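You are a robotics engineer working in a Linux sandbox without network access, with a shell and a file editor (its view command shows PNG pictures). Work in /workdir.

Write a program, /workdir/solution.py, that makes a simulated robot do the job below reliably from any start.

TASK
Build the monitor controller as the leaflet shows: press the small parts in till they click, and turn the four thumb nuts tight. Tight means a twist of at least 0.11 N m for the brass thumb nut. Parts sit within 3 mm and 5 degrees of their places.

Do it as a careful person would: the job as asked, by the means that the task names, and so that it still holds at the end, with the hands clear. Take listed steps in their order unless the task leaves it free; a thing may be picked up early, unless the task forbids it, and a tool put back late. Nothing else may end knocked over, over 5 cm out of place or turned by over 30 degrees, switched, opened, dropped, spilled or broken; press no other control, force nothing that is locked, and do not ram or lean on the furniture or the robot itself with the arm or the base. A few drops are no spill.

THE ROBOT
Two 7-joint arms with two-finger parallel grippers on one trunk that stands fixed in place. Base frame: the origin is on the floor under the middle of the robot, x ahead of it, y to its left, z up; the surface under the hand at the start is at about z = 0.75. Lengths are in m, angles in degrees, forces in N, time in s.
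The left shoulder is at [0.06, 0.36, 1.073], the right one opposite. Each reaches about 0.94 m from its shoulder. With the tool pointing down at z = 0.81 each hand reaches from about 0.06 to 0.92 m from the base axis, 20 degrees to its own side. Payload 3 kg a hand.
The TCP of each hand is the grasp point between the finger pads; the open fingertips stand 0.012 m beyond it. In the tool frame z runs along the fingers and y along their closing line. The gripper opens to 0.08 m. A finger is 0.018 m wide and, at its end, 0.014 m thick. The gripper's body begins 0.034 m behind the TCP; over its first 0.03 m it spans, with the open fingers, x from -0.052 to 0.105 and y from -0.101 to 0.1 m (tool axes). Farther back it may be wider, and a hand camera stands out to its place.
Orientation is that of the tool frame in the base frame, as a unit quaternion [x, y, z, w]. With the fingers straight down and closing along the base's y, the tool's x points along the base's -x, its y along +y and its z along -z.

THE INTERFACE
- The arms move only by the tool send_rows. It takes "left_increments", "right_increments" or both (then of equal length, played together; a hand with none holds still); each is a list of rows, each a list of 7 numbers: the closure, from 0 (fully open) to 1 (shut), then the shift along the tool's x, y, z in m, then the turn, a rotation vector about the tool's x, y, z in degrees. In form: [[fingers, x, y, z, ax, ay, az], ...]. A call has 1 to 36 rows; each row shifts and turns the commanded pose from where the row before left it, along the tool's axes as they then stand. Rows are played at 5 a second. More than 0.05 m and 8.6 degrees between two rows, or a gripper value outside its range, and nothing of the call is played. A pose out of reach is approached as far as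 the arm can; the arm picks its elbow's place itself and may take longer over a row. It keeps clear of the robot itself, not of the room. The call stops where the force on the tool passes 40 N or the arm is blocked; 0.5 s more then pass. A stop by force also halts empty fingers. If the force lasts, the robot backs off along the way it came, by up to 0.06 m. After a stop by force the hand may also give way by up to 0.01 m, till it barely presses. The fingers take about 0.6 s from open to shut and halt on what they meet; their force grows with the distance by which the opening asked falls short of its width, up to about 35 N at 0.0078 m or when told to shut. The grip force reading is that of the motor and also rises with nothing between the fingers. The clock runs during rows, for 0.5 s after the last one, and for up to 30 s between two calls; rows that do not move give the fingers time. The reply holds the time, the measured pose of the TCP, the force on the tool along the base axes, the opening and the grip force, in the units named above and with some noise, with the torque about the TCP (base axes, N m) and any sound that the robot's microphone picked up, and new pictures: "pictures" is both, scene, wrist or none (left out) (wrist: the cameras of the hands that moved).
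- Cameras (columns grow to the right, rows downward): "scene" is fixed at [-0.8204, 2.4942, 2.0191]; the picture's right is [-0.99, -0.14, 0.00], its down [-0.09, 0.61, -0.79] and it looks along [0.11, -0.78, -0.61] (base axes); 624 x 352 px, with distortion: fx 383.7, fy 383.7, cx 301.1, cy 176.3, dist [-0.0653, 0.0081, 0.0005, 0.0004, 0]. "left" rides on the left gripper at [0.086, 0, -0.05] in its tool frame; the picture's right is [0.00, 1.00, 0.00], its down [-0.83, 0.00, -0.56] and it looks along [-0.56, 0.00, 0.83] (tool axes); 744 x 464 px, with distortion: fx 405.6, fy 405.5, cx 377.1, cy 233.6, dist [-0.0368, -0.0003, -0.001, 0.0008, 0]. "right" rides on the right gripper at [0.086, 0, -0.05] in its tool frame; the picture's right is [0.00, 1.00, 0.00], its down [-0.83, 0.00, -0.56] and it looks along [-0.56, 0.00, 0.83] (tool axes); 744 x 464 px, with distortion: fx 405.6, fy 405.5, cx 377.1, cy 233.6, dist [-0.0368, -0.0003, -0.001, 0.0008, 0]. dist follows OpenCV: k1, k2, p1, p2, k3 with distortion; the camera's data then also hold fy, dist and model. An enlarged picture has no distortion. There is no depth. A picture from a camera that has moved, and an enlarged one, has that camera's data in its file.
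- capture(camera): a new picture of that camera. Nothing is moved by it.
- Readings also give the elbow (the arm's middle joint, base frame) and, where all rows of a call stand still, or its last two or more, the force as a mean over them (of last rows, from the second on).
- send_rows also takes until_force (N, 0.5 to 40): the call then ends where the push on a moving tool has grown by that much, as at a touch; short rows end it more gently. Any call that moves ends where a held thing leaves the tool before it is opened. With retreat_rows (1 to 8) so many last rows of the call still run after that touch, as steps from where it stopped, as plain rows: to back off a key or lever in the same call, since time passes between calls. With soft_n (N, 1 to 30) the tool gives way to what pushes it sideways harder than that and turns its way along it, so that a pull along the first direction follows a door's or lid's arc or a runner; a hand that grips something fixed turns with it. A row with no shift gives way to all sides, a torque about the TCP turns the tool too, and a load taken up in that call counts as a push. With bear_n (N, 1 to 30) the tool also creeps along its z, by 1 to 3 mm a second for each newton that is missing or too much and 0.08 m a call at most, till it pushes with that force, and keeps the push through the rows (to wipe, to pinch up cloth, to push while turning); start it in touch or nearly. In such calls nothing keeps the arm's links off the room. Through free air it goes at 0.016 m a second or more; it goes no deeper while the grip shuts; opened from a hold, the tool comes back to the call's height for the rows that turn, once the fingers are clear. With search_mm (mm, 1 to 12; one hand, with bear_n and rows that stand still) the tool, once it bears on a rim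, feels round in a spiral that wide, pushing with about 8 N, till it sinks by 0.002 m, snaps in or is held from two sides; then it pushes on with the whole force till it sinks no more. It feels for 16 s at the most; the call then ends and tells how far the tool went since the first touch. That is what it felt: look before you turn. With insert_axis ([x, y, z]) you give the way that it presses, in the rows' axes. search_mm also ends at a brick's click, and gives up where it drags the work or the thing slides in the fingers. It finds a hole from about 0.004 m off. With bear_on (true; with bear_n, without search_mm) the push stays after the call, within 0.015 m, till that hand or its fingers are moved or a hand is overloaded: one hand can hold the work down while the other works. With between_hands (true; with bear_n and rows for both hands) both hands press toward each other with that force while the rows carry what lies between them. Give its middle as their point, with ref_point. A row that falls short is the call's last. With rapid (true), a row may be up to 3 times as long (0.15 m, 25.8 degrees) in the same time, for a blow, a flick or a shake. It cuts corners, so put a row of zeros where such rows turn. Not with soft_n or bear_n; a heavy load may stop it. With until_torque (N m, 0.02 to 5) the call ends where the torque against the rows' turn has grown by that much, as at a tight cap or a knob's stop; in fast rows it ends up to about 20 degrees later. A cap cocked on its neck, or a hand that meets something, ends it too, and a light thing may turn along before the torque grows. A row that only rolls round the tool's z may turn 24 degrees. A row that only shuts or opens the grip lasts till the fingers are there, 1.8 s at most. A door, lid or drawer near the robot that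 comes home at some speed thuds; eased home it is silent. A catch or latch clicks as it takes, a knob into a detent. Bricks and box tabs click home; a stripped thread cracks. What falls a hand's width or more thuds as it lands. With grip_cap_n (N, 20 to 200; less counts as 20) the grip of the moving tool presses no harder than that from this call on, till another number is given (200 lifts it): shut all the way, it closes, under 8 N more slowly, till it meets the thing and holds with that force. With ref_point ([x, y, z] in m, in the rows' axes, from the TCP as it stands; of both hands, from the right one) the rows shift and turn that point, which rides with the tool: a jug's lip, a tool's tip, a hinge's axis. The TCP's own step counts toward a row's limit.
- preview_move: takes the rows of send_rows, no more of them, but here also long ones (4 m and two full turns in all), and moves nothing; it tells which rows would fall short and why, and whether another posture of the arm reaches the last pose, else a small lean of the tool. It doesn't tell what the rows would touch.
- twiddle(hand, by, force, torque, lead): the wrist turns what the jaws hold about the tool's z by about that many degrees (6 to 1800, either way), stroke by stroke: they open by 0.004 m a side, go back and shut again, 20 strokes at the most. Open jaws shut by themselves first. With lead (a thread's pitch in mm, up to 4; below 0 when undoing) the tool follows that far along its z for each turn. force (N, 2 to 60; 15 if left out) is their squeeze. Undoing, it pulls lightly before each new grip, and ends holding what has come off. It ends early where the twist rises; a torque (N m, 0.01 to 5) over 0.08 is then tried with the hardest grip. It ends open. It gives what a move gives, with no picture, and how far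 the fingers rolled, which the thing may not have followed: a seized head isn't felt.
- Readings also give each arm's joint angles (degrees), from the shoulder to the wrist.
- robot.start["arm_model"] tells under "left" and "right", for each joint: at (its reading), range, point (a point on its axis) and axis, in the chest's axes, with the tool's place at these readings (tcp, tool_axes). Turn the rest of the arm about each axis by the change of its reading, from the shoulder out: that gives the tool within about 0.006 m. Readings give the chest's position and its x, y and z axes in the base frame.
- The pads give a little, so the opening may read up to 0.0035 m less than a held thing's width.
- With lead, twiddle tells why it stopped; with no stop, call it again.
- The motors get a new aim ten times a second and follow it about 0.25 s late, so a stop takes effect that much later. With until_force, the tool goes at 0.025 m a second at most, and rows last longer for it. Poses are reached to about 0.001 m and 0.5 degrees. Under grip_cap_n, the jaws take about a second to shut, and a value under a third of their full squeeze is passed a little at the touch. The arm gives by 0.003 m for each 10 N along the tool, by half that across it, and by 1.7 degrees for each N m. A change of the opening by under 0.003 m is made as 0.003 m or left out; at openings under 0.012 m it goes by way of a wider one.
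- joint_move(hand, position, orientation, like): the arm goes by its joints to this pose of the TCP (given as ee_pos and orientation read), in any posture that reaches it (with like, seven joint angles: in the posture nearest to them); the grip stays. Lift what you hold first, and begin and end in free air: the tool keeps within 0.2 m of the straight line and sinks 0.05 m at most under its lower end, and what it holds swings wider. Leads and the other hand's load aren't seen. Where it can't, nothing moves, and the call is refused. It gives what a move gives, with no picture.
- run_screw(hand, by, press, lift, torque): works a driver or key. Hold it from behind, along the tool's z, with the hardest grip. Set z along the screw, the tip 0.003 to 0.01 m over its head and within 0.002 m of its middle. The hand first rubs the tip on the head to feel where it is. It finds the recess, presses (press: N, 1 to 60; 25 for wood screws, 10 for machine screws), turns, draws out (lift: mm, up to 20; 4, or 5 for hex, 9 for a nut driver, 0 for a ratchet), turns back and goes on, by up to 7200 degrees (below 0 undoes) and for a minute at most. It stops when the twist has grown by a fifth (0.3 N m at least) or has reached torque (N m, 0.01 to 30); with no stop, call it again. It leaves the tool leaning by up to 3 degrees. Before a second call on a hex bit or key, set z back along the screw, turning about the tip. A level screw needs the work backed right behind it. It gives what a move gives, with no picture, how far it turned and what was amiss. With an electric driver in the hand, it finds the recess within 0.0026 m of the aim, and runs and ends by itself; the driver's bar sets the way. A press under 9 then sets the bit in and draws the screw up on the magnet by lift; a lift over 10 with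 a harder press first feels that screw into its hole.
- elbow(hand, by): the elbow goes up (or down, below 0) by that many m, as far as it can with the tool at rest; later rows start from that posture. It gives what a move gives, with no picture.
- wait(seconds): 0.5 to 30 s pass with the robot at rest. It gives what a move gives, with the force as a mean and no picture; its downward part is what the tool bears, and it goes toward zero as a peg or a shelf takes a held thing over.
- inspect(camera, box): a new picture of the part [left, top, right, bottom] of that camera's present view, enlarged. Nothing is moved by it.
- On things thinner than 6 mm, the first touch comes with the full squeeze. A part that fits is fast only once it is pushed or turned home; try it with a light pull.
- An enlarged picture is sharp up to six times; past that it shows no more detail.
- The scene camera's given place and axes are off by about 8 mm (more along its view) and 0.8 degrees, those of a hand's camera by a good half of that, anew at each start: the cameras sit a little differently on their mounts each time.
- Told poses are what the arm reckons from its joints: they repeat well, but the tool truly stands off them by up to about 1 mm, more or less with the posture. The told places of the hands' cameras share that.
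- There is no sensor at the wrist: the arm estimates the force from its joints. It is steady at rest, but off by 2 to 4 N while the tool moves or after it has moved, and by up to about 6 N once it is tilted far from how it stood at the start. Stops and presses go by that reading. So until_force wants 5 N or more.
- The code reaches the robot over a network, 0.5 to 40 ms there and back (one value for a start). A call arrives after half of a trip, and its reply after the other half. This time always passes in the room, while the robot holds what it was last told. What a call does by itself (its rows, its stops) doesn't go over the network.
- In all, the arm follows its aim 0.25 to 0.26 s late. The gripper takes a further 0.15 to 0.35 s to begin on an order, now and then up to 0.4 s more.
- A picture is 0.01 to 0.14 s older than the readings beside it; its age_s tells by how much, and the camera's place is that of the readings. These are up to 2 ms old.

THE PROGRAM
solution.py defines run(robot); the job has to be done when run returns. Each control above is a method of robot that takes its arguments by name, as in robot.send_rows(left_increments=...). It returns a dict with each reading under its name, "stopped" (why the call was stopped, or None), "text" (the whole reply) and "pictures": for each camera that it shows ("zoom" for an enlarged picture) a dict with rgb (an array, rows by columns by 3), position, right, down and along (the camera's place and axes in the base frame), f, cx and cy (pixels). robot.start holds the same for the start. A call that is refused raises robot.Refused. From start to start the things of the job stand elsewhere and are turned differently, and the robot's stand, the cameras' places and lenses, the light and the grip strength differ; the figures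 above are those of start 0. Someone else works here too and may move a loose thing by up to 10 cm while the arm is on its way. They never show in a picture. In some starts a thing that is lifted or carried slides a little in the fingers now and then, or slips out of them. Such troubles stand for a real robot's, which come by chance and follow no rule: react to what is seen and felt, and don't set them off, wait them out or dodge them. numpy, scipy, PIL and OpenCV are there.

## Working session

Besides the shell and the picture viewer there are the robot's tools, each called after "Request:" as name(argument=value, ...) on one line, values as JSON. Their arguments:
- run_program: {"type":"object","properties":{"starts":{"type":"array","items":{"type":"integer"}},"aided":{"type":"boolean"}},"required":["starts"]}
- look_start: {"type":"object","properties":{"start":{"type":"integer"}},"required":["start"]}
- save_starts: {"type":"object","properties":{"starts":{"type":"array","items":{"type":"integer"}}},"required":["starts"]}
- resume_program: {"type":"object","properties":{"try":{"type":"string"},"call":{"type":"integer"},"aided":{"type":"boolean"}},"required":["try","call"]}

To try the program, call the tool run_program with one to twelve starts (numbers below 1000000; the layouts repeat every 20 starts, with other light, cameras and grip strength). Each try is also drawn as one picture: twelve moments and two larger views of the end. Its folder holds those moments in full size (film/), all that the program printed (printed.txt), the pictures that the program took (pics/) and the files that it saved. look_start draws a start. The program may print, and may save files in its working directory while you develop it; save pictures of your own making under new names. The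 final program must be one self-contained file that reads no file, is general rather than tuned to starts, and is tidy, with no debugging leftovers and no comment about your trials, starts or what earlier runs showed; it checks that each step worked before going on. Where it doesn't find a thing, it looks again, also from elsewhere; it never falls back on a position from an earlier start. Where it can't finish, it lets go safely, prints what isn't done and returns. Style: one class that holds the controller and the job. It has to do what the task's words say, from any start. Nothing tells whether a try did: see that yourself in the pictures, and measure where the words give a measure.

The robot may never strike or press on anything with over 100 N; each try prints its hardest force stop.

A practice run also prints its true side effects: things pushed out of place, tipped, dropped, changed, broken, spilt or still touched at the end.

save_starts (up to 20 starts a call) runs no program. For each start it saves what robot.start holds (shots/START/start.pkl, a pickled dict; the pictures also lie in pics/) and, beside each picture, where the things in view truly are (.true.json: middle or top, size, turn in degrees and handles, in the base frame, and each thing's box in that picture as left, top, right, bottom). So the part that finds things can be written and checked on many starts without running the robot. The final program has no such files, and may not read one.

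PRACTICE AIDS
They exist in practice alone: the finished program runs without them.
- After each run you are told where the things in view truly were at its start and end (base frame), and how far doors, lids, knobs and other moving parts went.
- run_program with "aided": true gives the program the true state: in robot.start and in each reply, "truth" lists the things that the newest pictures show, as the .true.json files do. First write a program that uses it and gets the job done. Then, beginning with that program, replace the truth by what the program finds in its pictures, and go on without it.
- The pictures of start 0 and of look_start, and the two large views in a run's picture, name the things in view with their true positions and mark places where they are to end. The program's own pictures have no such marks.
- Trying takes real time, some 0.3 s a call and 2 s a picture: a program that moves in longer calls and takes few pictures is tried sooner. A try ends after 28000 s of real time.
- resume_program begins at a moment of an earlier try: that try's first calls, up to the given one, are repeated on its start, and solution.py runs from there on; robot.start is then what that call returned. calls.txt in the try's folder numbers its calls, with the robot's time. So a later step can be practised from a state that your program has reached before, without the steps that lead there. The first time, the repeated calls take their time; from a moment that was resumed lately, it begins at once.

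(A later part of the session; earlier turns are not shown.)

Request:
run_program(starts=[96,80,85,86,87,89,91,93,94,95], aided=true)

```text
start 96: the program ran to its end; ended at 2072 s after 1085 calls; force stops 0; side effects: none; picture: runs/061_start96/film.png
truly, at the start (base frame, m): steel controller base middle [0.762, 0.096, 0.784], turned 177.0 degrees; green controller board middle [0.566, 0.322, 0.768], turned -59.0 degrees; white spacer middle [0.663, 0.319, 0.771], turned -159.0 degrees; white spacer middle [0.676, 0.457, 0.764], turned 37.0 degrees; white spacer middle [0.655, 0.001, 0.771], turned 170.0 degrees; white spacer middle [0.67, 0.203, 0.771], turned -5.0 degrees; clear cover middle [0.716, 0.31, 0.767], turned -90.0 degrees; black heat sink middle [0.53, 0.207, 0.763], turned 10.0 degrees; red firmware module middle [0.719, -0.107, 0.76], turned -161.0 degrees; blue audio module middle [0.565, -0.125, 0.76], turned 47.0 degrees; orange fuse middle [0.541, -0.055, 0.76], turned -46.0 degrees; yellow voltage jumper middle [0.8, -0.201, 0.761], turned -159.0 degrees; brass thumb nut middle [0.868, -0.009, 0.758], turned 88.0 degrees; brass thumb nut middle [0.771, -0.164, 0.763], turned -174.0 degrees; brass thumb nut middle [0.633, -0.206, 0.763], turned -119.0 degrees; brass thumb nut middle [0.672, -0.187, 0.763], turned -123.0 degrees
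truly, at the end (base frame, m): steel controller base middle [0.718, 0.109, 0.784], turned 177.0 degrees; green controller board middle [0.718, 0.109, 0.779], turned -3.0 degrees; white spacer middle [0.654, 0.09, 0.788], turned 168.0 degrees; white spacer middle [0.782, 0.127, 0.788], turned 49.0 degrees; white spacer middle [0.78, 0.083, 0.788], turned -162.0 degrees; white spacer middle [0.657, 0.134, 0.788], turned -9.0 degrees; clear cover middle [0.719, 0.108, 0.803], turned -3.0 degrees; black heat sink middle [0.706, 0.112, 0.784], turned -3.0 degrees; red firmware module middle [0.672, 0.115, 0.786], turned 177.0 degrees; blue audio module middle [0.738, 0.11, 0.786], turned 177.0 degrees; orange fuse middle [0.772, 0.109, 0.784], turned 177.0 degrees; yellow voltage jumper middle [0.761, 0.127, 0.786], turned 177.0 degrees; brass thumb nut middle [0.782, 0.127, 0.811], turned 110.0 degrees; brass thumb nut middle [0.78, 0.083, 0.811], turned -162.0 degrees; blue kit board middle [0.698, 0.095, 0.758], turned -90.0 degrees
379 Trouble with the jumper: the jumper has moved
905 Trouble with the nut: the fingers meet something on their way to the nut
969 Trouble with the nut: the other hand can't get at the nut
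1085 END built 15 of 15 sim 2072.3 real 2878

start 80: the program ran to its end; ended at 1673 s after 807 calls; force stops 0; side effects: none; picture: runs/061_start80/film.png
truly, at the start (base frame, m): steel controller base middle [0.551, -0.01, 0.784], turned -90.0 degrees; green controller board middle [0.428, 0.184, 0.77], turned 175.0 degrees; white spacer middle [0.646, -0.075, 0.771], turned 124.0 degrees; clear cover middle [0.57, 0.205, 0.767], turned -90.0 degrees; red firmware module middle [0.64, -0.268, 0.76], turned 104.0 degrees; yellow voltage jumper middle [0.658, -0.171, 0.761], turned 18.0 degrees; brass thumb nut middle [0.675, -0.294, 0.763], turned -65.0 degrees; brass thumb nut middle [0.589, -0.294, 0.763], turned 171.0 degrees; leaflet middle [0.838, -0.005, 0.883], turned -90.0 degrees; blue kit board middle [0.551, -0.01, 0.758], turned -90.0 degrees; yellow cloth middle [0.804, 0.422, 0.772], its own corners [[0.694, 0.391, 0.751], [0.817, 0.386, 0.751], [0.848, 0.503, 0.751], [0.775, 0.368, 0.772]], 18% lying open
truly, at the end (base frame, m): steel controller base middle [0.549, -0.011, 0.784], turned -91.0 degrees; green controller board middle [0.549, -0.011, 0.779], turned 89.0 degrees; white spacer middle [0.529, 0.052, 0.788], turned 169.0 degrees; white spacer middle [0.572, 0.052, 0.788], turned 97.0 degrees; clear cover middle [0.55, -0.011, 0.803], turned -91.0 degrees; orange fuse middle [0.546, 0.044, 0.784], turned 89.0 degrees; yellow voltage jumper middle [0.529, 0.032, 0.786], turned 89.0 degrees; brass thumb nut middle [0.528, 0.052, 0.811], turned 11.0 degrees; yellow cloth middle [0.804, 0.422, 0.772], its own corners [[0.694, 0.391, 0.751], [0.817, 0.386, 0.751], [0.848, 0.503, 0.751], [0.775, 0.368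, 0.772]], 18% lying open
 807 END built 15 of 15 sim 1673.0 real 2494

start 85: the program ran to its end; ended at 2263 s after 1396 calls; force stops 0; side effects: none; picture: runs/061_start85/film.png
truly, at the start (base frame, m): steel controller base middle [0.569, 0.055, 0.784], turned 47.0 degrees; green controller board middle [0.513, 0.26, 0.772], turned -90.0 degrees; white spacer middle [0.66, 0.406, 0.764], turned 140.0 degrees; white spacer middle [0.666, 0.326, 0.771], turned 144.0 degrees; white spacer middle [0.552, -0.062, 0.771], turned 157.0 degrees; white spacer middle [0.703, 0.158, 0.771], turned -76.0 degrees; clear cover middle [0.616, 0.26, 0.767], turned -90.0 degrees; black heat sink middle [0.729, 0.105, 0.766], turned -168.0 degrees; red firmware module middle [0.559, -0.221, 0.76], turned -41.0 degrees; blue audio module middle [0.545, -0.114, 0.76], turned 56.0 degrees; orange fuse middle [0.459, -0.082, 0.76], turned -116.0 degrees; yellow voltage jumper middle [0.703, -0.228, 0.761], turned -75.0 degrees; brass thumb nut middle [0.713, -0.082, 0.763], turned -136.0 degrees; brass thumb nut middle [0.733, -0.179, 0.763], turned -45.0 degrees; brass thumb nut middle [0.735, -0.23, 0.763], turned -113.0 degrees; brass thumb nut middle [0.634, -0.178, 0.763], turned -168.0 degrees
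truly, at the end (base frame, m): steel controller base middle [0.573, 0.062, 0.784], turned 48.0 degrees; green controller board middle [0.573, 0.062, 0.779], turned -132.0 degrees; white spacer middle [0.547, 0.0, 0.788], turned 70.0 degrees; white spacer middle [0.599, 0.123, 0.788], turned 121.0 degrees; white spacer middle [0.515, 0.029, 0.788], turned 175.0 degrees; white spacer middle [0.632, 0.094, 0.788], turned -58.0 degrees; clear cover middle [0.573, 0.062, 0.803], turned -132.0 degrees; black heat sink middle [0.584, 0.069, 0.784], turned 48.0 degrees; red firmware module middle [0.607, 0.094, 0.787], turned 48.0 degrees; blue audio module middle [0.562, 0.045, 0.786], turned 48.0 degrees; orange fuse middle [0.54, 0.019, 0.784], turned 49.0 degrees; yellow voltage jumper middle [0.56, 0.017, 0.786], turned 48.0 degrees; brass thumb nut middle [0.469, -0.045, 0.763], turned 112.0 degrees; brass thumb nut middle [0.779, -0.178, 0.757], turned 60.0 degrees; brass thumb nut middle [0.631, 0.094, 0.811], turned -70.0 degrees; brass thumb nut middle [0.599, 0.123, 0.811], turned -127.0 degrees
652 Trouble with the nut: the right hand doesn't get to where it should
795 Trouble with the nut: stopped in row 4 (right hand): the held thing left the tool; the commanded pose is now t
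830 Trouble with the nut: there is no way to grasp the nut
939 Trouble with the nut: there is no way to grasp the nut
967 Trouble with the nut: the board isn't to be seen
998 Trouble with the nut: there is no way to grasp the nut
1096 Trouble with the nut: stopped in row 4 (right hand): the held thing left the tool; the commanded pose is now t
1205 Trouble with the nut: there is no way to grasp the nut
1340 Trouble with the nut: there is no way to grasp the nut
1368 Trouble with the nut: the board isn't to be seen
1393 Trouble with the nut: the board isn't to be seen
1396 Not built in: nut, nut
1396 END built 13 of 15 sim 2262.7 real 2867

start 86: the program ran to its end; ended at 1663 s after 821 calls; force stops 0; side effects: none; picture: runs/061_start86/film.png
truly, at the start (base frame, m): steel controller base middle [0.577, 0.132, 0.784], turned -46.0 degrees; green controller board middle [0.513, 0.31, 0.772], turned -90.0 degrees; white spacer middle [0.66, 0.411, 0.771], turned 42.0 degrees; white spacer middle [0.564, 0.405, 0.771], turned -158.0 degrees; white spacer middle [0.734, 0.106, 0.771], turned 146.0 degrees; white spacer middle [0.699, 0.195, 0.771], turned 8.0 degrees; clear cover middle [0.616, 0.31, 0.767], turned -90.0 degrees; black heat sink middle [0.453, -0.018, 0.766], turned 105.0 degrees; red firmware module middle [0.562, -0.21, 0.76], turned 116.0 degrees; blue audio module middle [0.584, -0.152, 0.76], turned -174.0 degrees; orange fuse middle [0.645, 0.023, 0.76], turned 25.0 degrees; yellow voltage jumper middle [0.639, -0.236, 0.755], turned -175.0 degrees; brass thumb nut middle [0.417, 0.038, 0.756], turned 57.0 degrees; brass thumb nut middle [0.712, -0.213, 0.763], turned -130.0 degrees; brass thumb nut middle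 [0.738, -0.117, 0.763], turned 107.0 degrees; brass thumb nut middle [0.626, -0.087, 0.763], turned -106.0 degrees
truly, at the end (base frame, m): steel controller base middle [0.569, 0.133, 0.784], turned -47.0 degrees; green controller board middle [0.569, 0.133, 0.779], turned -48.0 degrees; white spacer middle [0.543, 0.194, 0.788], turned 18.0 degrees; white spacer middle [0.51, 0.164, 0.788], turned -146.0 degrees; white spacer middle [0.628, 0.101, 0.788], turned 124.0 degrees; white spacer middle [0.595, 0.071, 0.788], turned -22.0 degrees; clear cover middle [0.569, 0.133, 0.803], turned -47.0 degrees; black heat sink middle [0.563, 0.144, 0.784], turned 132.0 degrees; orange fuse middle [0.608, 0.096, 0.784], turned 132.0 degrees; yellow voltage jumper middle [0.612, 0.115, 0.786], turned -48.0 degrees; brass thumb nut middle [0.628, 0.102, 0.811], turned 128.0 degrees; brass thumb nut middle [0.543, 0.194, 0.811], turned 119.0 degrees; brass thumb nut middle [0.596, 0.072, 0.811], turned -122.0 degrees; yellow cloth middle [0.854, 0.522, 0.772], its own corners [[0.744, 0.491, 0.751], [0.867, 0.486, 0.751], [0.898, 0.603, 0.751], [0.825, 0.468, 0.772]], 18% lying open; blue kit board middle [0.598, 0.095, 0.758], turned -90.0 degrees
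 821 END built 15 of 15 sim 1663.0 real 2473

start 87: the program ran to its end; ended at 1793 s after 891 calls; force stops 0; side effects: none; picture: runs/061_start87/film.png
truly, at the start (base frame, m): steel controller base middle [0.599, -0.001, 0.784], turned -90.0 degrees; green controller board middle [0.481, 0.002, 0.764], turned -115.0 degrees; white spacer middle [0.619, 0.417, 0.764], turned -129.0 degrees; white spacer middle [0.566, 0.426, 0.764], turned -112.0 degrees; white spacer middle [0.746, 0.258, 0.771], turned 70.0 degrees; white spacer middle [0.658, 0.138, 0.771], turned 43.0 degrees; clear cover middle [0.616, 0.26, 0.767], turned -90.0 degrees; black heat sink middle [0.486, 0.115, 0.766], turned 43.0 degrees; blue audio module middle [0.626, -0.124, 0.76], turned 161.0 degrees; orange fuse middle [0.731, 0.041, 0.76], turned 43.0 degrees; brass thumb nut middle [0.755, -0.154, 0.763], turned 131.0 degrees; brass thumb nut middle [0.643, -0.195, 0.763], turned -15.0 degrees; brass thumb nut middle [0.69, -0.266, 0.763], turned -117.0 degrees; blue kit board middle [0.598, 0.045, 0.758], turned -90.0 degrees; leaflet middle [0.89, 0.04, 0.883], turned -90.0 degrees
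truly, at the end (base frame, m): steel controller base middle [0.592, 0.01, 0.784], turned -90.0 degrees; green controller board middle [0.591, 0.009, 0.779], turned -90.0 degrees; white spacer middle [0.614, -0.053, 0.788], turned -180.0 degrees; white spacer middle [0.57, -0.054, 0.788], turned 154.0 degrees; white spacer middle [0.613, 0.073, 0.788], turned 24.0 degrees; white spacer middle [0.569, 0.073, 0.788], turned 36.0 degrees; clear cover middle [0.591, 0.01, 0.803], turned -90.0 degrees; black heat sink middle [0.594, 0.021, 0.784], turned 91.0 degrees; blue audio module middle [0.595, -0.011, 0.786], turned 90.0 degrees; orange fuse middle [0.596, -0.045, 0.784], turned 90.0 degrees; yellow voltage jumper middle [0.612, -0.033, 0.786], turned 90.0 degrees; brass thumb nut middle [0.615, -0.053, 0.811], turned 139.0 degrees; brass thumb nut middle [0.571, -0.053, 0.811], turned -118.0 degrees; yellow cloth middle [0.854, 0.472, 0.772], its own corners [[0.744, 0.441, 0.751], [0.868, 0.435, 0.751], [0.898, 0.552, 0.751], [0.825, 0.418, 0.772]], 18% lying open; blue kit board middle [0.598, 0.045, 0.758], turned -90.0 degrees
236 Trouble with the red module: the red module has moved
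 891 END built 15 of 15 sim 1792.6 real 2582

start 89: the program ran to its end; ended at 1886 s after 962 calls; force stops 0; side effects: none; picture: runs/061_start89/film.png
truly, at the start (base frame, m): steel controller base middle [0.701, 0.022, 0.784], turned -96.0 degrees; green controller board middle [0.571, 0.03, 0.764], turned -72.0 degrees; white spacer middle [0.671, 0.375, 0.764], turned 122.0 degrees; white spacer middle [0.692, 0.417, 0.764], turned -134.0 degrees; white spacer middle [0.845, 0.208, 0.771], turned 142.0 degrees; white spacer middle [0.787, -0.025, 0.771], turned 61.0 degrees; clear cover middle [0.716, 0.21, 0.767], turned -90.0 degrees; black heat sink middle [0.575, -0.098, 0.766], turned -166.0 degrees; red firmware module middle [0.724, -0.244, 0.76], turned -16.0 degrees; blue audio module middle [0.782, -0.243, 0.76], turned 72.0 degrees; orange fuse middle [0.847, -0.116, 0.76], turned -105.0 degrees; yellow voltage jumper middle [0.566, -0.243, 0.761], turned -149.0 degrees; brass thumb nut middle [0.605, 0.153, 0.763], turned -24.0 degrees; brass thumb nut middle [0.564, -0.197, 0.763], turned -169.0 degrees; brass thumb nut middle [0.706, -0.166, 0.763], turned 170.0 degrees; brass thumb nut middle [0.634, -0.303, 0.763], turned 102.0 degrees
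truly, at the end (base frame, m): steel controller base middle [0.699, 0.02, 0.784], turned -96.0 degrees; green controller board middle [0.698, 0.019, 0.779], turned -97.0 degrees; white spacer middle [0.728, 0.08, 0.788], turned 48.0 degrees; white spacer middle [0.713, -0.045, 0.788], turned -178.0 degrees; white spacer middle [0.684, 0.085, 0.788], turned 107.0 degrees; white spacer middle [0.67, -0.04, 0.788], turned 74.0 degrees; clear cover middle [0.699, 0.02, 0.803], turned -97.0 degrees; black heat sink middle [0.702, 0.031, 0.784], turned -97.0 degrees; blue audio module middle [0.698, -0.001, 0.786], turned 84.0 degrees; orange fuse middle [0.696, -0.035, 0.784], turned 84.0 degrees; yellow voltage jumper middle [0.713, -0.025, 0.786], turned 83.0 degrees; brass thumb nut middle [0.728, 0.08, 0.811], turned -28.0 degrees; brass thumb nut middle [0.67, -0.04, 0.811], turned -175.0 degrees; brass thumb nut middle [0.713, -0.045, 0.811], turned -162.0 degrees
199 Trouble with the red module: the red module has moved
458 Trouble with the jumper: stopped in row 5 (left hand): the held thing left the tool; the commanded pose is now
 962 END built 15 of 15 sim 1885.6 real 2727

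start 91: the program ran to its end; ended at 1588 s after 780 calls; force stops 0; side effects: none; picture: runs/061_start91/film.png
truly, at the start (base frame, m): steel controller base middle [0.606, 0.064, 0.784], turned 80.0 degrees; green controller board middle [0.466, 0.141, 0.764], turned -56.0 degrees; white spacer middle [0.617, 0.425, 0.764], turned -176.0 degrees; white spacer middle [0.698, 0.378, 0.771], turned 150.0 degrees; white spacer middle [0.748, 0.069, 0.771], turned -70.0 degrees; white spacer middle [0.668, 0.21, 0.771], turned -109.0 degrees; clear cover middle [0.616, 0.31, 0.767], turned -90.0 degrees; black heat sink middle [0.492, 0.02, 0.766], turned 71.0 degrees; blue audio module middle [0.733, -0.146, 0.76], turned 85.0 degrees; orange fuse middle [0.739, -0.008, 0.76], turned -85.0 degrees; brass thumb nut middle [0.712, 0.082, 0.763], turned -81.0 degrees; brass thumb nut middle [0.631, -0.218, 0.763], turned -113.0 degrees; brass thumb nut middle [0.616, -0.119, 0.763], turned -33.0 degrees; blue kit board middle [0.598, 0.095, 0.758], turned -90.0 degrees; leaflet middle [0.892, 0.082, 0.883], turned -91.0 degrees
truly, at the end (base frame, m): steel controller base middle [0.599, 0.064, 0.784], turned 78.0 degrees; green controller board middle [0.6, 0.063, 0.779], turned -102.0 degrees; white spacer middle [0.607, -0.002, 0.788], turned 137.0 degrees; white spacer middle [0.592, 0.131, 0.788], turned 128.0 degrees; white spacer middle [0.564, 0.007, 0.788], turned -81.0 degrees; white spacer middle [0.634, 0.12, 0.788], turned -171.0 degrees; clear cover middle [0.598, 0.065, 0.803], turned -102.0 degrees; black heat sink middle [0.605, 0.074, 0.784], turned 78.0 degrees; blue audio module middle [0.598, 0.043, 0.786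], turned 77.0 degrees; orange fuse middle [0.592, 0.009, 0.784], turned 77.0 degrees; yellow voltage jumper middle [0.61, 0.017, 0.786], turned 78.0 degrees; brass thumb nut middle [0.564, 0.007, 0.811], turned -132.0 degrees; brass thumb nut middle [0.607, -0.002, 0.811], turned 51.0 degrees; yellow cloth middle [0.854, 0.522, 0.772], its own corners [[0.744, 0.491, 0.751], [0.868, 0.485, 0.751], [0.898, 0.602, 0.751], [0.825, 0.468, 0.772]], 18% lying open; blue kit board middle [0.598, 0.095, 0.758], turned -90.0 degrees
truly, parts that move: spares box lid flap turns from 90 (shut) to 0 (open) degrees: 0 at the start, 0 to 0 on the way, 0 at the end
 780 END built 15 of 15 sim 1588.4 real 2448

start 93: the program ran to its end; ended at 1993 s after 1032 calls; force stops 0; side effects: none; picture: runs/061_start93/film.png
truly, at the start (base frame, m): steel controller base middle [0.669, 0.069, 0.784], turned -99.0 degrees; green controller board middle [0.529, 0.255, 0.77], turned 58.0 degrees; white spacer middle [0.686, 0.41, 0.764], turned 93.0 degrees; white spacer middle [0.635, 0.404, 0.764], turned -105.0 degrees; white spacer middle [0.763, 0.054, 0.771], turned -103.0 degrees; white spacer middle [0.748, 0.19, 0.771], turned -90.0 degrees; clear cover middle [0.666, 0.26, 0.767], turned -90.0 degrees; red firmware module middle [0.68, -0.251, 0.76], turned 81.0 degrees; orange fuse middle [0.555, 0.08, 0.76], turned 124.0 degrees; yellow voltage jumper middle [0.709, -0.233, 0.761], turned -61.0 degrees; brass thumb nut middle [0.582, 0.127, 0.763], turned -16.0 degrees; brass thumb nut middle [0.61, -0.214, 0.763], turned 153.0 degrees; brass thumb nut middle [0.788, -0.143, 0.763], turned -29.0 degrees; brass thumb nut middle [0.771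, -0.229, 0.763], turned -35.0 degrees; blue kit board middle [0.648, 0.045, 0.758], turned -90.0 degrees; leaflet middle [0.931, 0.039, 0.883], turned -88.0 degrees
truly, at the end (base frame, m): steel controller base middle [0.663, 0.069, 0.784], turned -100.0 degrees; green controller board middle [0.664, 0.069, 0.779], turned 80.0 degrees; white spacer middle [0.653, 0.135, 0.788], turned 42.0 degrees; white spacer middle [0.696, 0.127, 0.788], turned -108.0 degrees; white spacer middle [0.63, 0.011, 0.788], turned -160.0 degrees; white spacer middle [0.674, 0.003, 0.788], turned -96.0 degrees; clear cover middle [0.663, 0.07, 0.803], turned -100.0 degrees; blue audio module middle [0.664, 0.089, 0.786], turned -100.0 degrees; orange fuse middle [0.669, 0.122, 0.784], turned 79.0 degrees; yellow voltage jumper middle [0.651, 0.114, 0.786], turned 80.0 degrees; brass thumb nut middle [0.674, 0.003, 0.811], turned -60.0 degrees; brass thumb nut middle [0.652, 0.135, 0.811], turned -127.0 degrees; brass thumb nut middle [0.696, 0.127, 0.811], turned -26.0 degrees; yellow cloth middle [0.904, 0.472, 0.772], its own corners [[0.794, 0.441, 0.751], [0.917, 0.436, 0.751], [0.948, 0.553, 0.751], [0.875, 0.418, 0.772]], 18% lying open; blue kit board middle [0.648, 0.045, 0.758], turned -90.0 degrees
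truly, parts that move: spares box lid flap turns from 90 (shut) to 0 (open) degrees: 0 at the start, 0 to 0 on the way, 0 at the end
274 Trouble with the fuse: no fuse is to be seen
637 Trouble with the cover: stopped in row 4 (left hand): the held thing left the tool; the commanded pose is now 
689 Trouble with the cover: stopped in row 4 (left hand): the held thing left the tool; the commanded pose is now 
810 Trouble with the nut: the nut has moved
1032 END built 15 of 15 sim 1992.9 real 2779

start 94: the program ran to its end; ended at 3584 s after 2190 calls; force stops 0; side effects: none; picture: runs/061_start94/film.png
truly, at the start (base frame, m): steel controller base middle [0.621, 0.025, 0.784], turned 36.0 degrees; green controller board middle [0.446, 0.155, 0.764], turned 126.0 degrees; white spacer middle [0.539, 0.41, 0.764], turned 90.0 degrees; white spacer middle [0.47, 0.35, 0.771], turned -97.0 degrees; white spacer middle [0.688, 0.165, 0.771], turned 12.0 degrees; white spacer middle [0.58, 0.142, 0.771], turned 45.0 degrees; clear cover middle [0.566, 0.26, 0.767], turned -90.0 degrees; black heat sink middle [0.503, -0.1, 0.766], turned 38.0 degrees; red firmware module middle [0.666, -0.256, 0.76], turned 148.0 degrees; blue audio module middle [0.621, -0.205, 0.76], turned -37.0 degrees; yellow voltage jumper middle [0.571, -0.266, 0.761], turned -42.0 degrees; brass thumb nut middle [0.486, -0.033, 0.763], turned 121.0 degrees; brass thumb nut middle [0.687, -0.12, 0.763], turned 51.0 degrees; brass thumb nut middle [0.574, -0.119, 0.763], turned -55.0 degrees; blue kit board middle [0.548, 0.045, 0.758], turned -90.0 degrees; leaflet middle [0.84, 0.026, 0.883], turned -90.0 degrees
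truly, at the end (base frame, m): steel controller base middle [0.615, 0.031, 0.784], turned 33.0 degrees; green controller board middle [0.616, 0.031, 0.779], turned 33.0 degrees; white spacer middle [0.657, 0.084, 0.788], turned 4.0 degrees; white spacer middle [0.55, 0.016, 0.788], turned -104.0 degrees; white spacer middle [0.68, 0.047, 0.788], turned -18.0 degrees; white spacer middle [0.574, -0.022, 0.788], turned 27.0 degrees; clear cover middle [0.615, 0.031, 0.803], turned 33.0 degrees; brass thumb nut middle [0.433, 0.016, 0.763], turned 1.0 degrees; brass thumb nut middle [0.574, -0.022, 0.811], turned 73.0 degrees; yellow cloth middle [0.804, 0.472, 0.772], its own corners [[0.694, 0.441, 0.751], [0.817, 0.436, 0.751], [0.848, 0.553, 0.751], [0.775, 0.418, 0.772]], 18% lying open; blue kit board middle [0.548, 0.045, 0.758], turned -90.0 degrees
312 Trouble with the fuse: no fuse is to be seen
347 Trouble with the fuse: no fuse is to be seen
750 Trouble with the nut: stopped in row 4 (right hand): the held thing left the tool; the commanded pose is now t
981 Trouble with the nut: there is no way to grasp the nut
1137 Trouble with the nut: there is no way to grasp the nut
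1250 Trouble with the nut: there is no way to grasp the nut
1382 Trouble with the nut: there is no way to grasp the nut
1505 Trouble with the nut: there is no way to grasp the nut
1596 Trouble with the nut: stopped in row 4 (right hand): the held thing left the tool; the commanded pose is now t
1714 Trouble with the nut: there is no way to grasp the nut
1850 Trouble with the nut: there is no way to grasp the nut
1909 Trouble with the nut: stopped in row 6 (left hand): the held thing left the tool; the commanded pose is now th
2038 Trouble with the nut: there is no way to grasp the nut
2183 Trouble with the nut: there is no way to grasp the nut
2190 Not built in: nut
2190 END built 14 of 15 sim 3583.6 real 3905

start 95: the program ran to its end; ended at 1715 s after 848 calls; force stops 0; side effects: none; picture: runs/061_start95/film.png
truly, at the start (base frame, m): steel controller base middle [0.716, 0.061, 0.784], turned -35.0 degrees; green controller board middle [0.531, 0.268, 0.77], turned -90.0 degrees; white spacer middle [0.655, 0.412, 0.764], turned -156.0 degrees; white spacer middle [0.69, 0.483, 0.764], turned -133.0 degrees; white spacer middle [0.493, 0.098, 0.771], turned -159.0 degrees; white spacer middle [0.748, 0.19, 0.771], turned -90.0 degrees; clear cover middle [0.666, 0.26, 0.767], turned -90.0 degrees; black heat sink middle [0.666, -0.084, 0.766], turned -66.0 degrees; red firmware module middle [0.596, -0.23, 0.76], turned 34.0 degrees; blue audio module middle [0.699, -0.237, 0.76], turned -15.0 degrees; orange fuse middle [0.495, -0.084, 0.76], turned -53.0 degrees; yellow voltage jumper middle [0.678, -0.197, 0.761], turned 148.0 degrees; brass thumb nut middle [0.539, 0.086, 0.763], turned 43.0 degrees; brass thumb nut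 middle [0.606, -0.197, 0.763], turned -136.0 degrees; brass thumb nut middle [0.683, -0.143, 0.763], turned -170.0 degrees; brass thumb nut middle [0.782, -0.261, 0.763], turned -88.0 degrees
truly, at the end (base frame, m): steel controller base middle [0.696, 0.071, 0.784], turned -41.0 degrees; green controller board middle [0.695, 0.072, 0.779], turned -41.0 degrees; white spacer middle [0.729, 0.012, 0.788], turned 163.0 degrees; white spacer middle [0.758, 0.046, 0.788], turned -154.0 degrees; white spacer middle [0.633, 0.096, 0.788], turned -108.0 degrees; white spacer middle [0.662, 0.129, 0.788], turned -98.0 degrees; clear cover middle [0.696, 0.07, 0.803], turned -41.0 degrees; black heat sink middle [0.688, 0.082, 0.784], turned -41.0 degrees; orange fuse middle [0.738, 0.039, 0.784], turned 139.0 degrees; yellow voltage jumper middle [0.741, 0.059, 0.786], turned 139.0 degrees; brass thumb nut middle [0.758, 0.046, 0.811], turned 30.0 degrees; brass thumb nut middle [0.729, 0.013, 0.811], turned 162.0 degrees; yellow cloth middle [0.904, 0.472, 0.772], its own corners [[0.794, 0.441, 0.751], [0.917, 0.436, 0.751], [0.948, 0.553, 0.751], [0.875, 0.418, 0.772]], 18% lying open; blue kit board middle [0.648, 0.045, 0.758], turned -90.0 degrees
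 848 END built 15 of 15 sim 1714.6 real 2590
```

```bash
cd /workdir; awk '$1>=640 && $1<=1000' runs/061_start85/log.txt | grep -v "twiddle\|sight_load\|held " | cut -c1-165 | awk '$1>=785 || $1<=660' | head -40; echo; awk '$1>=745 && $1<=985' runs/061_start94/log.txt | grep  "study\|take nut [lr]\|set down\|!!\|=====" | cut -c1-150 | head -24
```

```text
 641 sight_work base 0.46 (570.0,55.0,757.0 y-132.9 t0.0) moved [-0.1, -0.2, -0.0] [0.0, 0.0, 0.0] truth[-1.0, 0.0, 0.0] y47.0 t0
 643 feel insert touch left [0.1, 0.3, 10.0] F [0.1, -1.8, 1.2] h 8.0
 645 push 12 2.5 calls 2 [0.2, -2.7, 1.0] (595,116,827 y92 lean1) h 4.9
 646   in (595,116,828 y92 lean1) False
 652 !! Trouble with the nut: the right hand doesn't get to where it should
 785 study nut 0.77 (733.8,-179.3,757.1 y-13.6 t0.9) moved [-0.0, -0.0, 0.1] [-0.2, -0.8, -0.0] truth[-0.7, 0.2, 0.1] y-45.0 t0
 785 take nut right (734,-179,774 y66 lean1) cost 2.9 touch 24 room 6.5
 789 take nut 0.71 (734.0,-179.0,756.9 y-98.9 t0.9) moved [0.2, 0.3, 0.1] [0.0, -0.0, 0.0] truth[-0.9, -0.0, 0.3] y-45.0 t0
 794 insert right width 16.3
 823 stock 10 s (573.9,61.6,757.0 y-131.8 t0.0) nut[780,-177,754]0.64 nut[693,127,763]0.63
 823 ===== nut 14 sim 1388.2 real 2120
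 830 study nut 0.66 (783.0,-181.5,753.6 y-134.7 t50.4) moved [-0.0, -0.0, 0.0] [-0.0, -0.0, 0.0] truth[-0.9, 0.4, -0.3] y60.0 t50
 830 !! Trouble with the nut: there is no way to grasp the nut
 856 stock 16 s (573.7,61.9,757.0 y-131.8 t0.0) nut[693,127,762]0.66 nut[780,-178,757]0.55
 856 ===== nut 14 sim 1440.6 real 2175
 865 study nut 0.6 (692.7,126.9,768.9 y2.7 t179.2) moved [-0.1, 0.1, 0.3] [-0.2, -0.5, 0.0] truth[-0.8, 0.2, -0.2] y-172.0 t180
 865 take nut left (697,124,776 y-33 lean1) cost 1.5 touch 24 room 7.0
 869 take nut 0.63 (692.9,126.4,768.5 y72.3 t179.2) moved [0.2, -0.4, 0.1] [-0.0, -0.0, 0.0] truth[-1.0, 0.6, 0.3] y-172.0 t180
 880 feel set_down touch left [0.2, 0.8, 1.6] F [1.0, -0.7, 1.9] 
 882 set down (469,-52,804 y-90 lean0)
 893 study nut 0.59 (469.6,-43.8,768.8 y-1.4 t179.3) moved [-0.1, -0.1, 0.3] [0.2, -0.3, 0.1] truth[-0.6, -0.2, -0.1] y130.0 t180
 893 take nut right (469,-49,776 y82 lean1) cost 1.4 touch 24 room 8
 897 take nut 0.62 (469.5,-43.8,768.4 y126.9 t179.3) moved [-0.1, 0.0, 0.0] [0.1, 0.0, 0.0] truth[-0.5, -0.3, 0.3] y130.0 t180
 906 feel set_down touch left [-0.5, -0.7, 1.7] F [1.1, -0.6, 1.2] 
 908 set down (512,-96,804 y75 lean0)
 916 study nut 0.62 (513.1,-91.2,769.2 y-1.6 t179.5) moved [-0.2, -0.1, 0.5] [0.1, -0.3, 0.2] truth[-0.2, 0.2, -0.4] y123.0 t180
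 916 take nut right (514,-86,776 y82 lean1) cost 1.4 touch 24 room 8
 920 take nut 0.62 (513.3,-90.9,768.4 y111.6 t179.4) moved [0.1, 0.4, 0.0] [0.1, 0.0, 0.0] truth[-0.3, -0.2, 0.3] y123.0 t180
 929 feel set_down touch left [0.3, 0.1, 1.8] F [-1.4, -2.7, -0.2] 
 931 set down (516,-84,804 y75 lean0)
 939 study nut 0.6 (514.0,-90.6,768.8 y1.5 t179.4) moved [-0.1, -0.0, 0.2] [0.2, -0.3, 0.0] truth[-1.1, 0.6, -0.0] y117.0 t180
 939 !! Trouble with the nut: there is no way to grasp the nut
 967 !! Trouble with the nut: the board isn't to be seen
 991 stock 17 s (573.8,61.7,757.0 y-131.7 t0.0) nut[780,-178,757]0.55 nut[514,-91,762]0.50
 991 ===== nut 14 sim 1652.3 real 2369
 998 study nut 0.59 (783.1,-181.4,754.1 y-135.9 t50.0) moved [-0.0, -0.0, 0.0] [0.2, -0.3, -0.1] truth[-0.9, 0.3, -0.9] y60.0 t50
 998 !! Trouble with the nut: there is no way to grasp the nut

 750 !! Trouble with the nut: stopped in row 4 (right hand): the held thing left the tool; the commanded pose is now the measured one
 780 ===== nut 12 sim 1097.6 real 1325
 788 study nut 0.74 (686.8,-119.7,757.6 y2.9 t0.6) moved [0.0, -0.0, -0.0] [-0.2, 0.2, 0.0] truth[0.2, -0.3, -0.4] y51.0 t0
 788 take nut right (687,-120,774 y30 lean1) cost 2.9 touch 24 room 6.7
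 826 ===== nut 13 sim 1302.3 real 1693
 835 study nut 0.7 (574.3,-118.7,756.9 y-6.6 t1.2) moved [0.0, 0.0, -0.0] [-0.1, -0.1, -0.1] truth[-0.3, -0.4, 0.3] y-55.0 t0
 835 take nut right (574,-118,774 y68 lean1) cost 2.9 touch 24 room 6.5
 870 ===== nut 14 sim 1500.2 real 2044
 881 study nut 0.59 (512.8,-38.4,768.5 y-13.9 t179.4) moved [-0.0, -0.0, 0.1] [0.0, -0.3, -0.0] truth[0.1, -0.7, 0.2] y30.0 t180
 881 take nut left (511,-44,776 y-108 lean1) cost 1.4 touch 24 room 6.3
 903 set down (448,-21,804 y-90 lean1)
 914 study nut 0.58 (448.1,-14.1,769.1 y-2.2 t179.0) moved [-0.2, -0.1, 0.4] [0.7, -0.4, 0.0] truth[-0.2, 0.0, -0.3] y49.0 t180
 914 take nut left (447,-20,776 y-99 lean1) cost 1.4 touch 24 room 6.4
 934 set down (449,-22,804 y-90 lean1)
 947 study nut 0.59 (448.6,-13.9,768.8 y-0.8 t179.3) moved [-0.1, -0.1, 0.2] [0.1, -0.4, -0.1] truth[0.3, -0.1, -0.1] y59.0 t180
 947 take nut left (449,-19,776 y-90 lean1) cost 1.4 touch 24 room 5.0
 967 set down (449,-22,803 y-90 lean1)
 981 study nut 0.58 (448.7,-14.5,769.5 y91.7 t178.6) moved [-0.0, -0.0, 0.0] [-0.3, 0.0, 0.2] truth[0.4, -0.3, -0.8] y61.0 t180
 981 !! Trouble with the nut: there is no way to grasp the nut
```

```bash
cd /workdir && ls && wc -l src/*.py
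```

```text
core.py
dev
mk.py
pics
res.py
runs
shots
solution.py
src
src_045
src_053
src_060
start0
sub.py
tmp
   82 src/00_head.py
  113 src/10_shapes.py
   92 src/15_parts.py
  124 src/20_vision.py
  252 src/25_search.py
  174 src/30_hand.py
  777 src/40_builder.py
 1614 total
```

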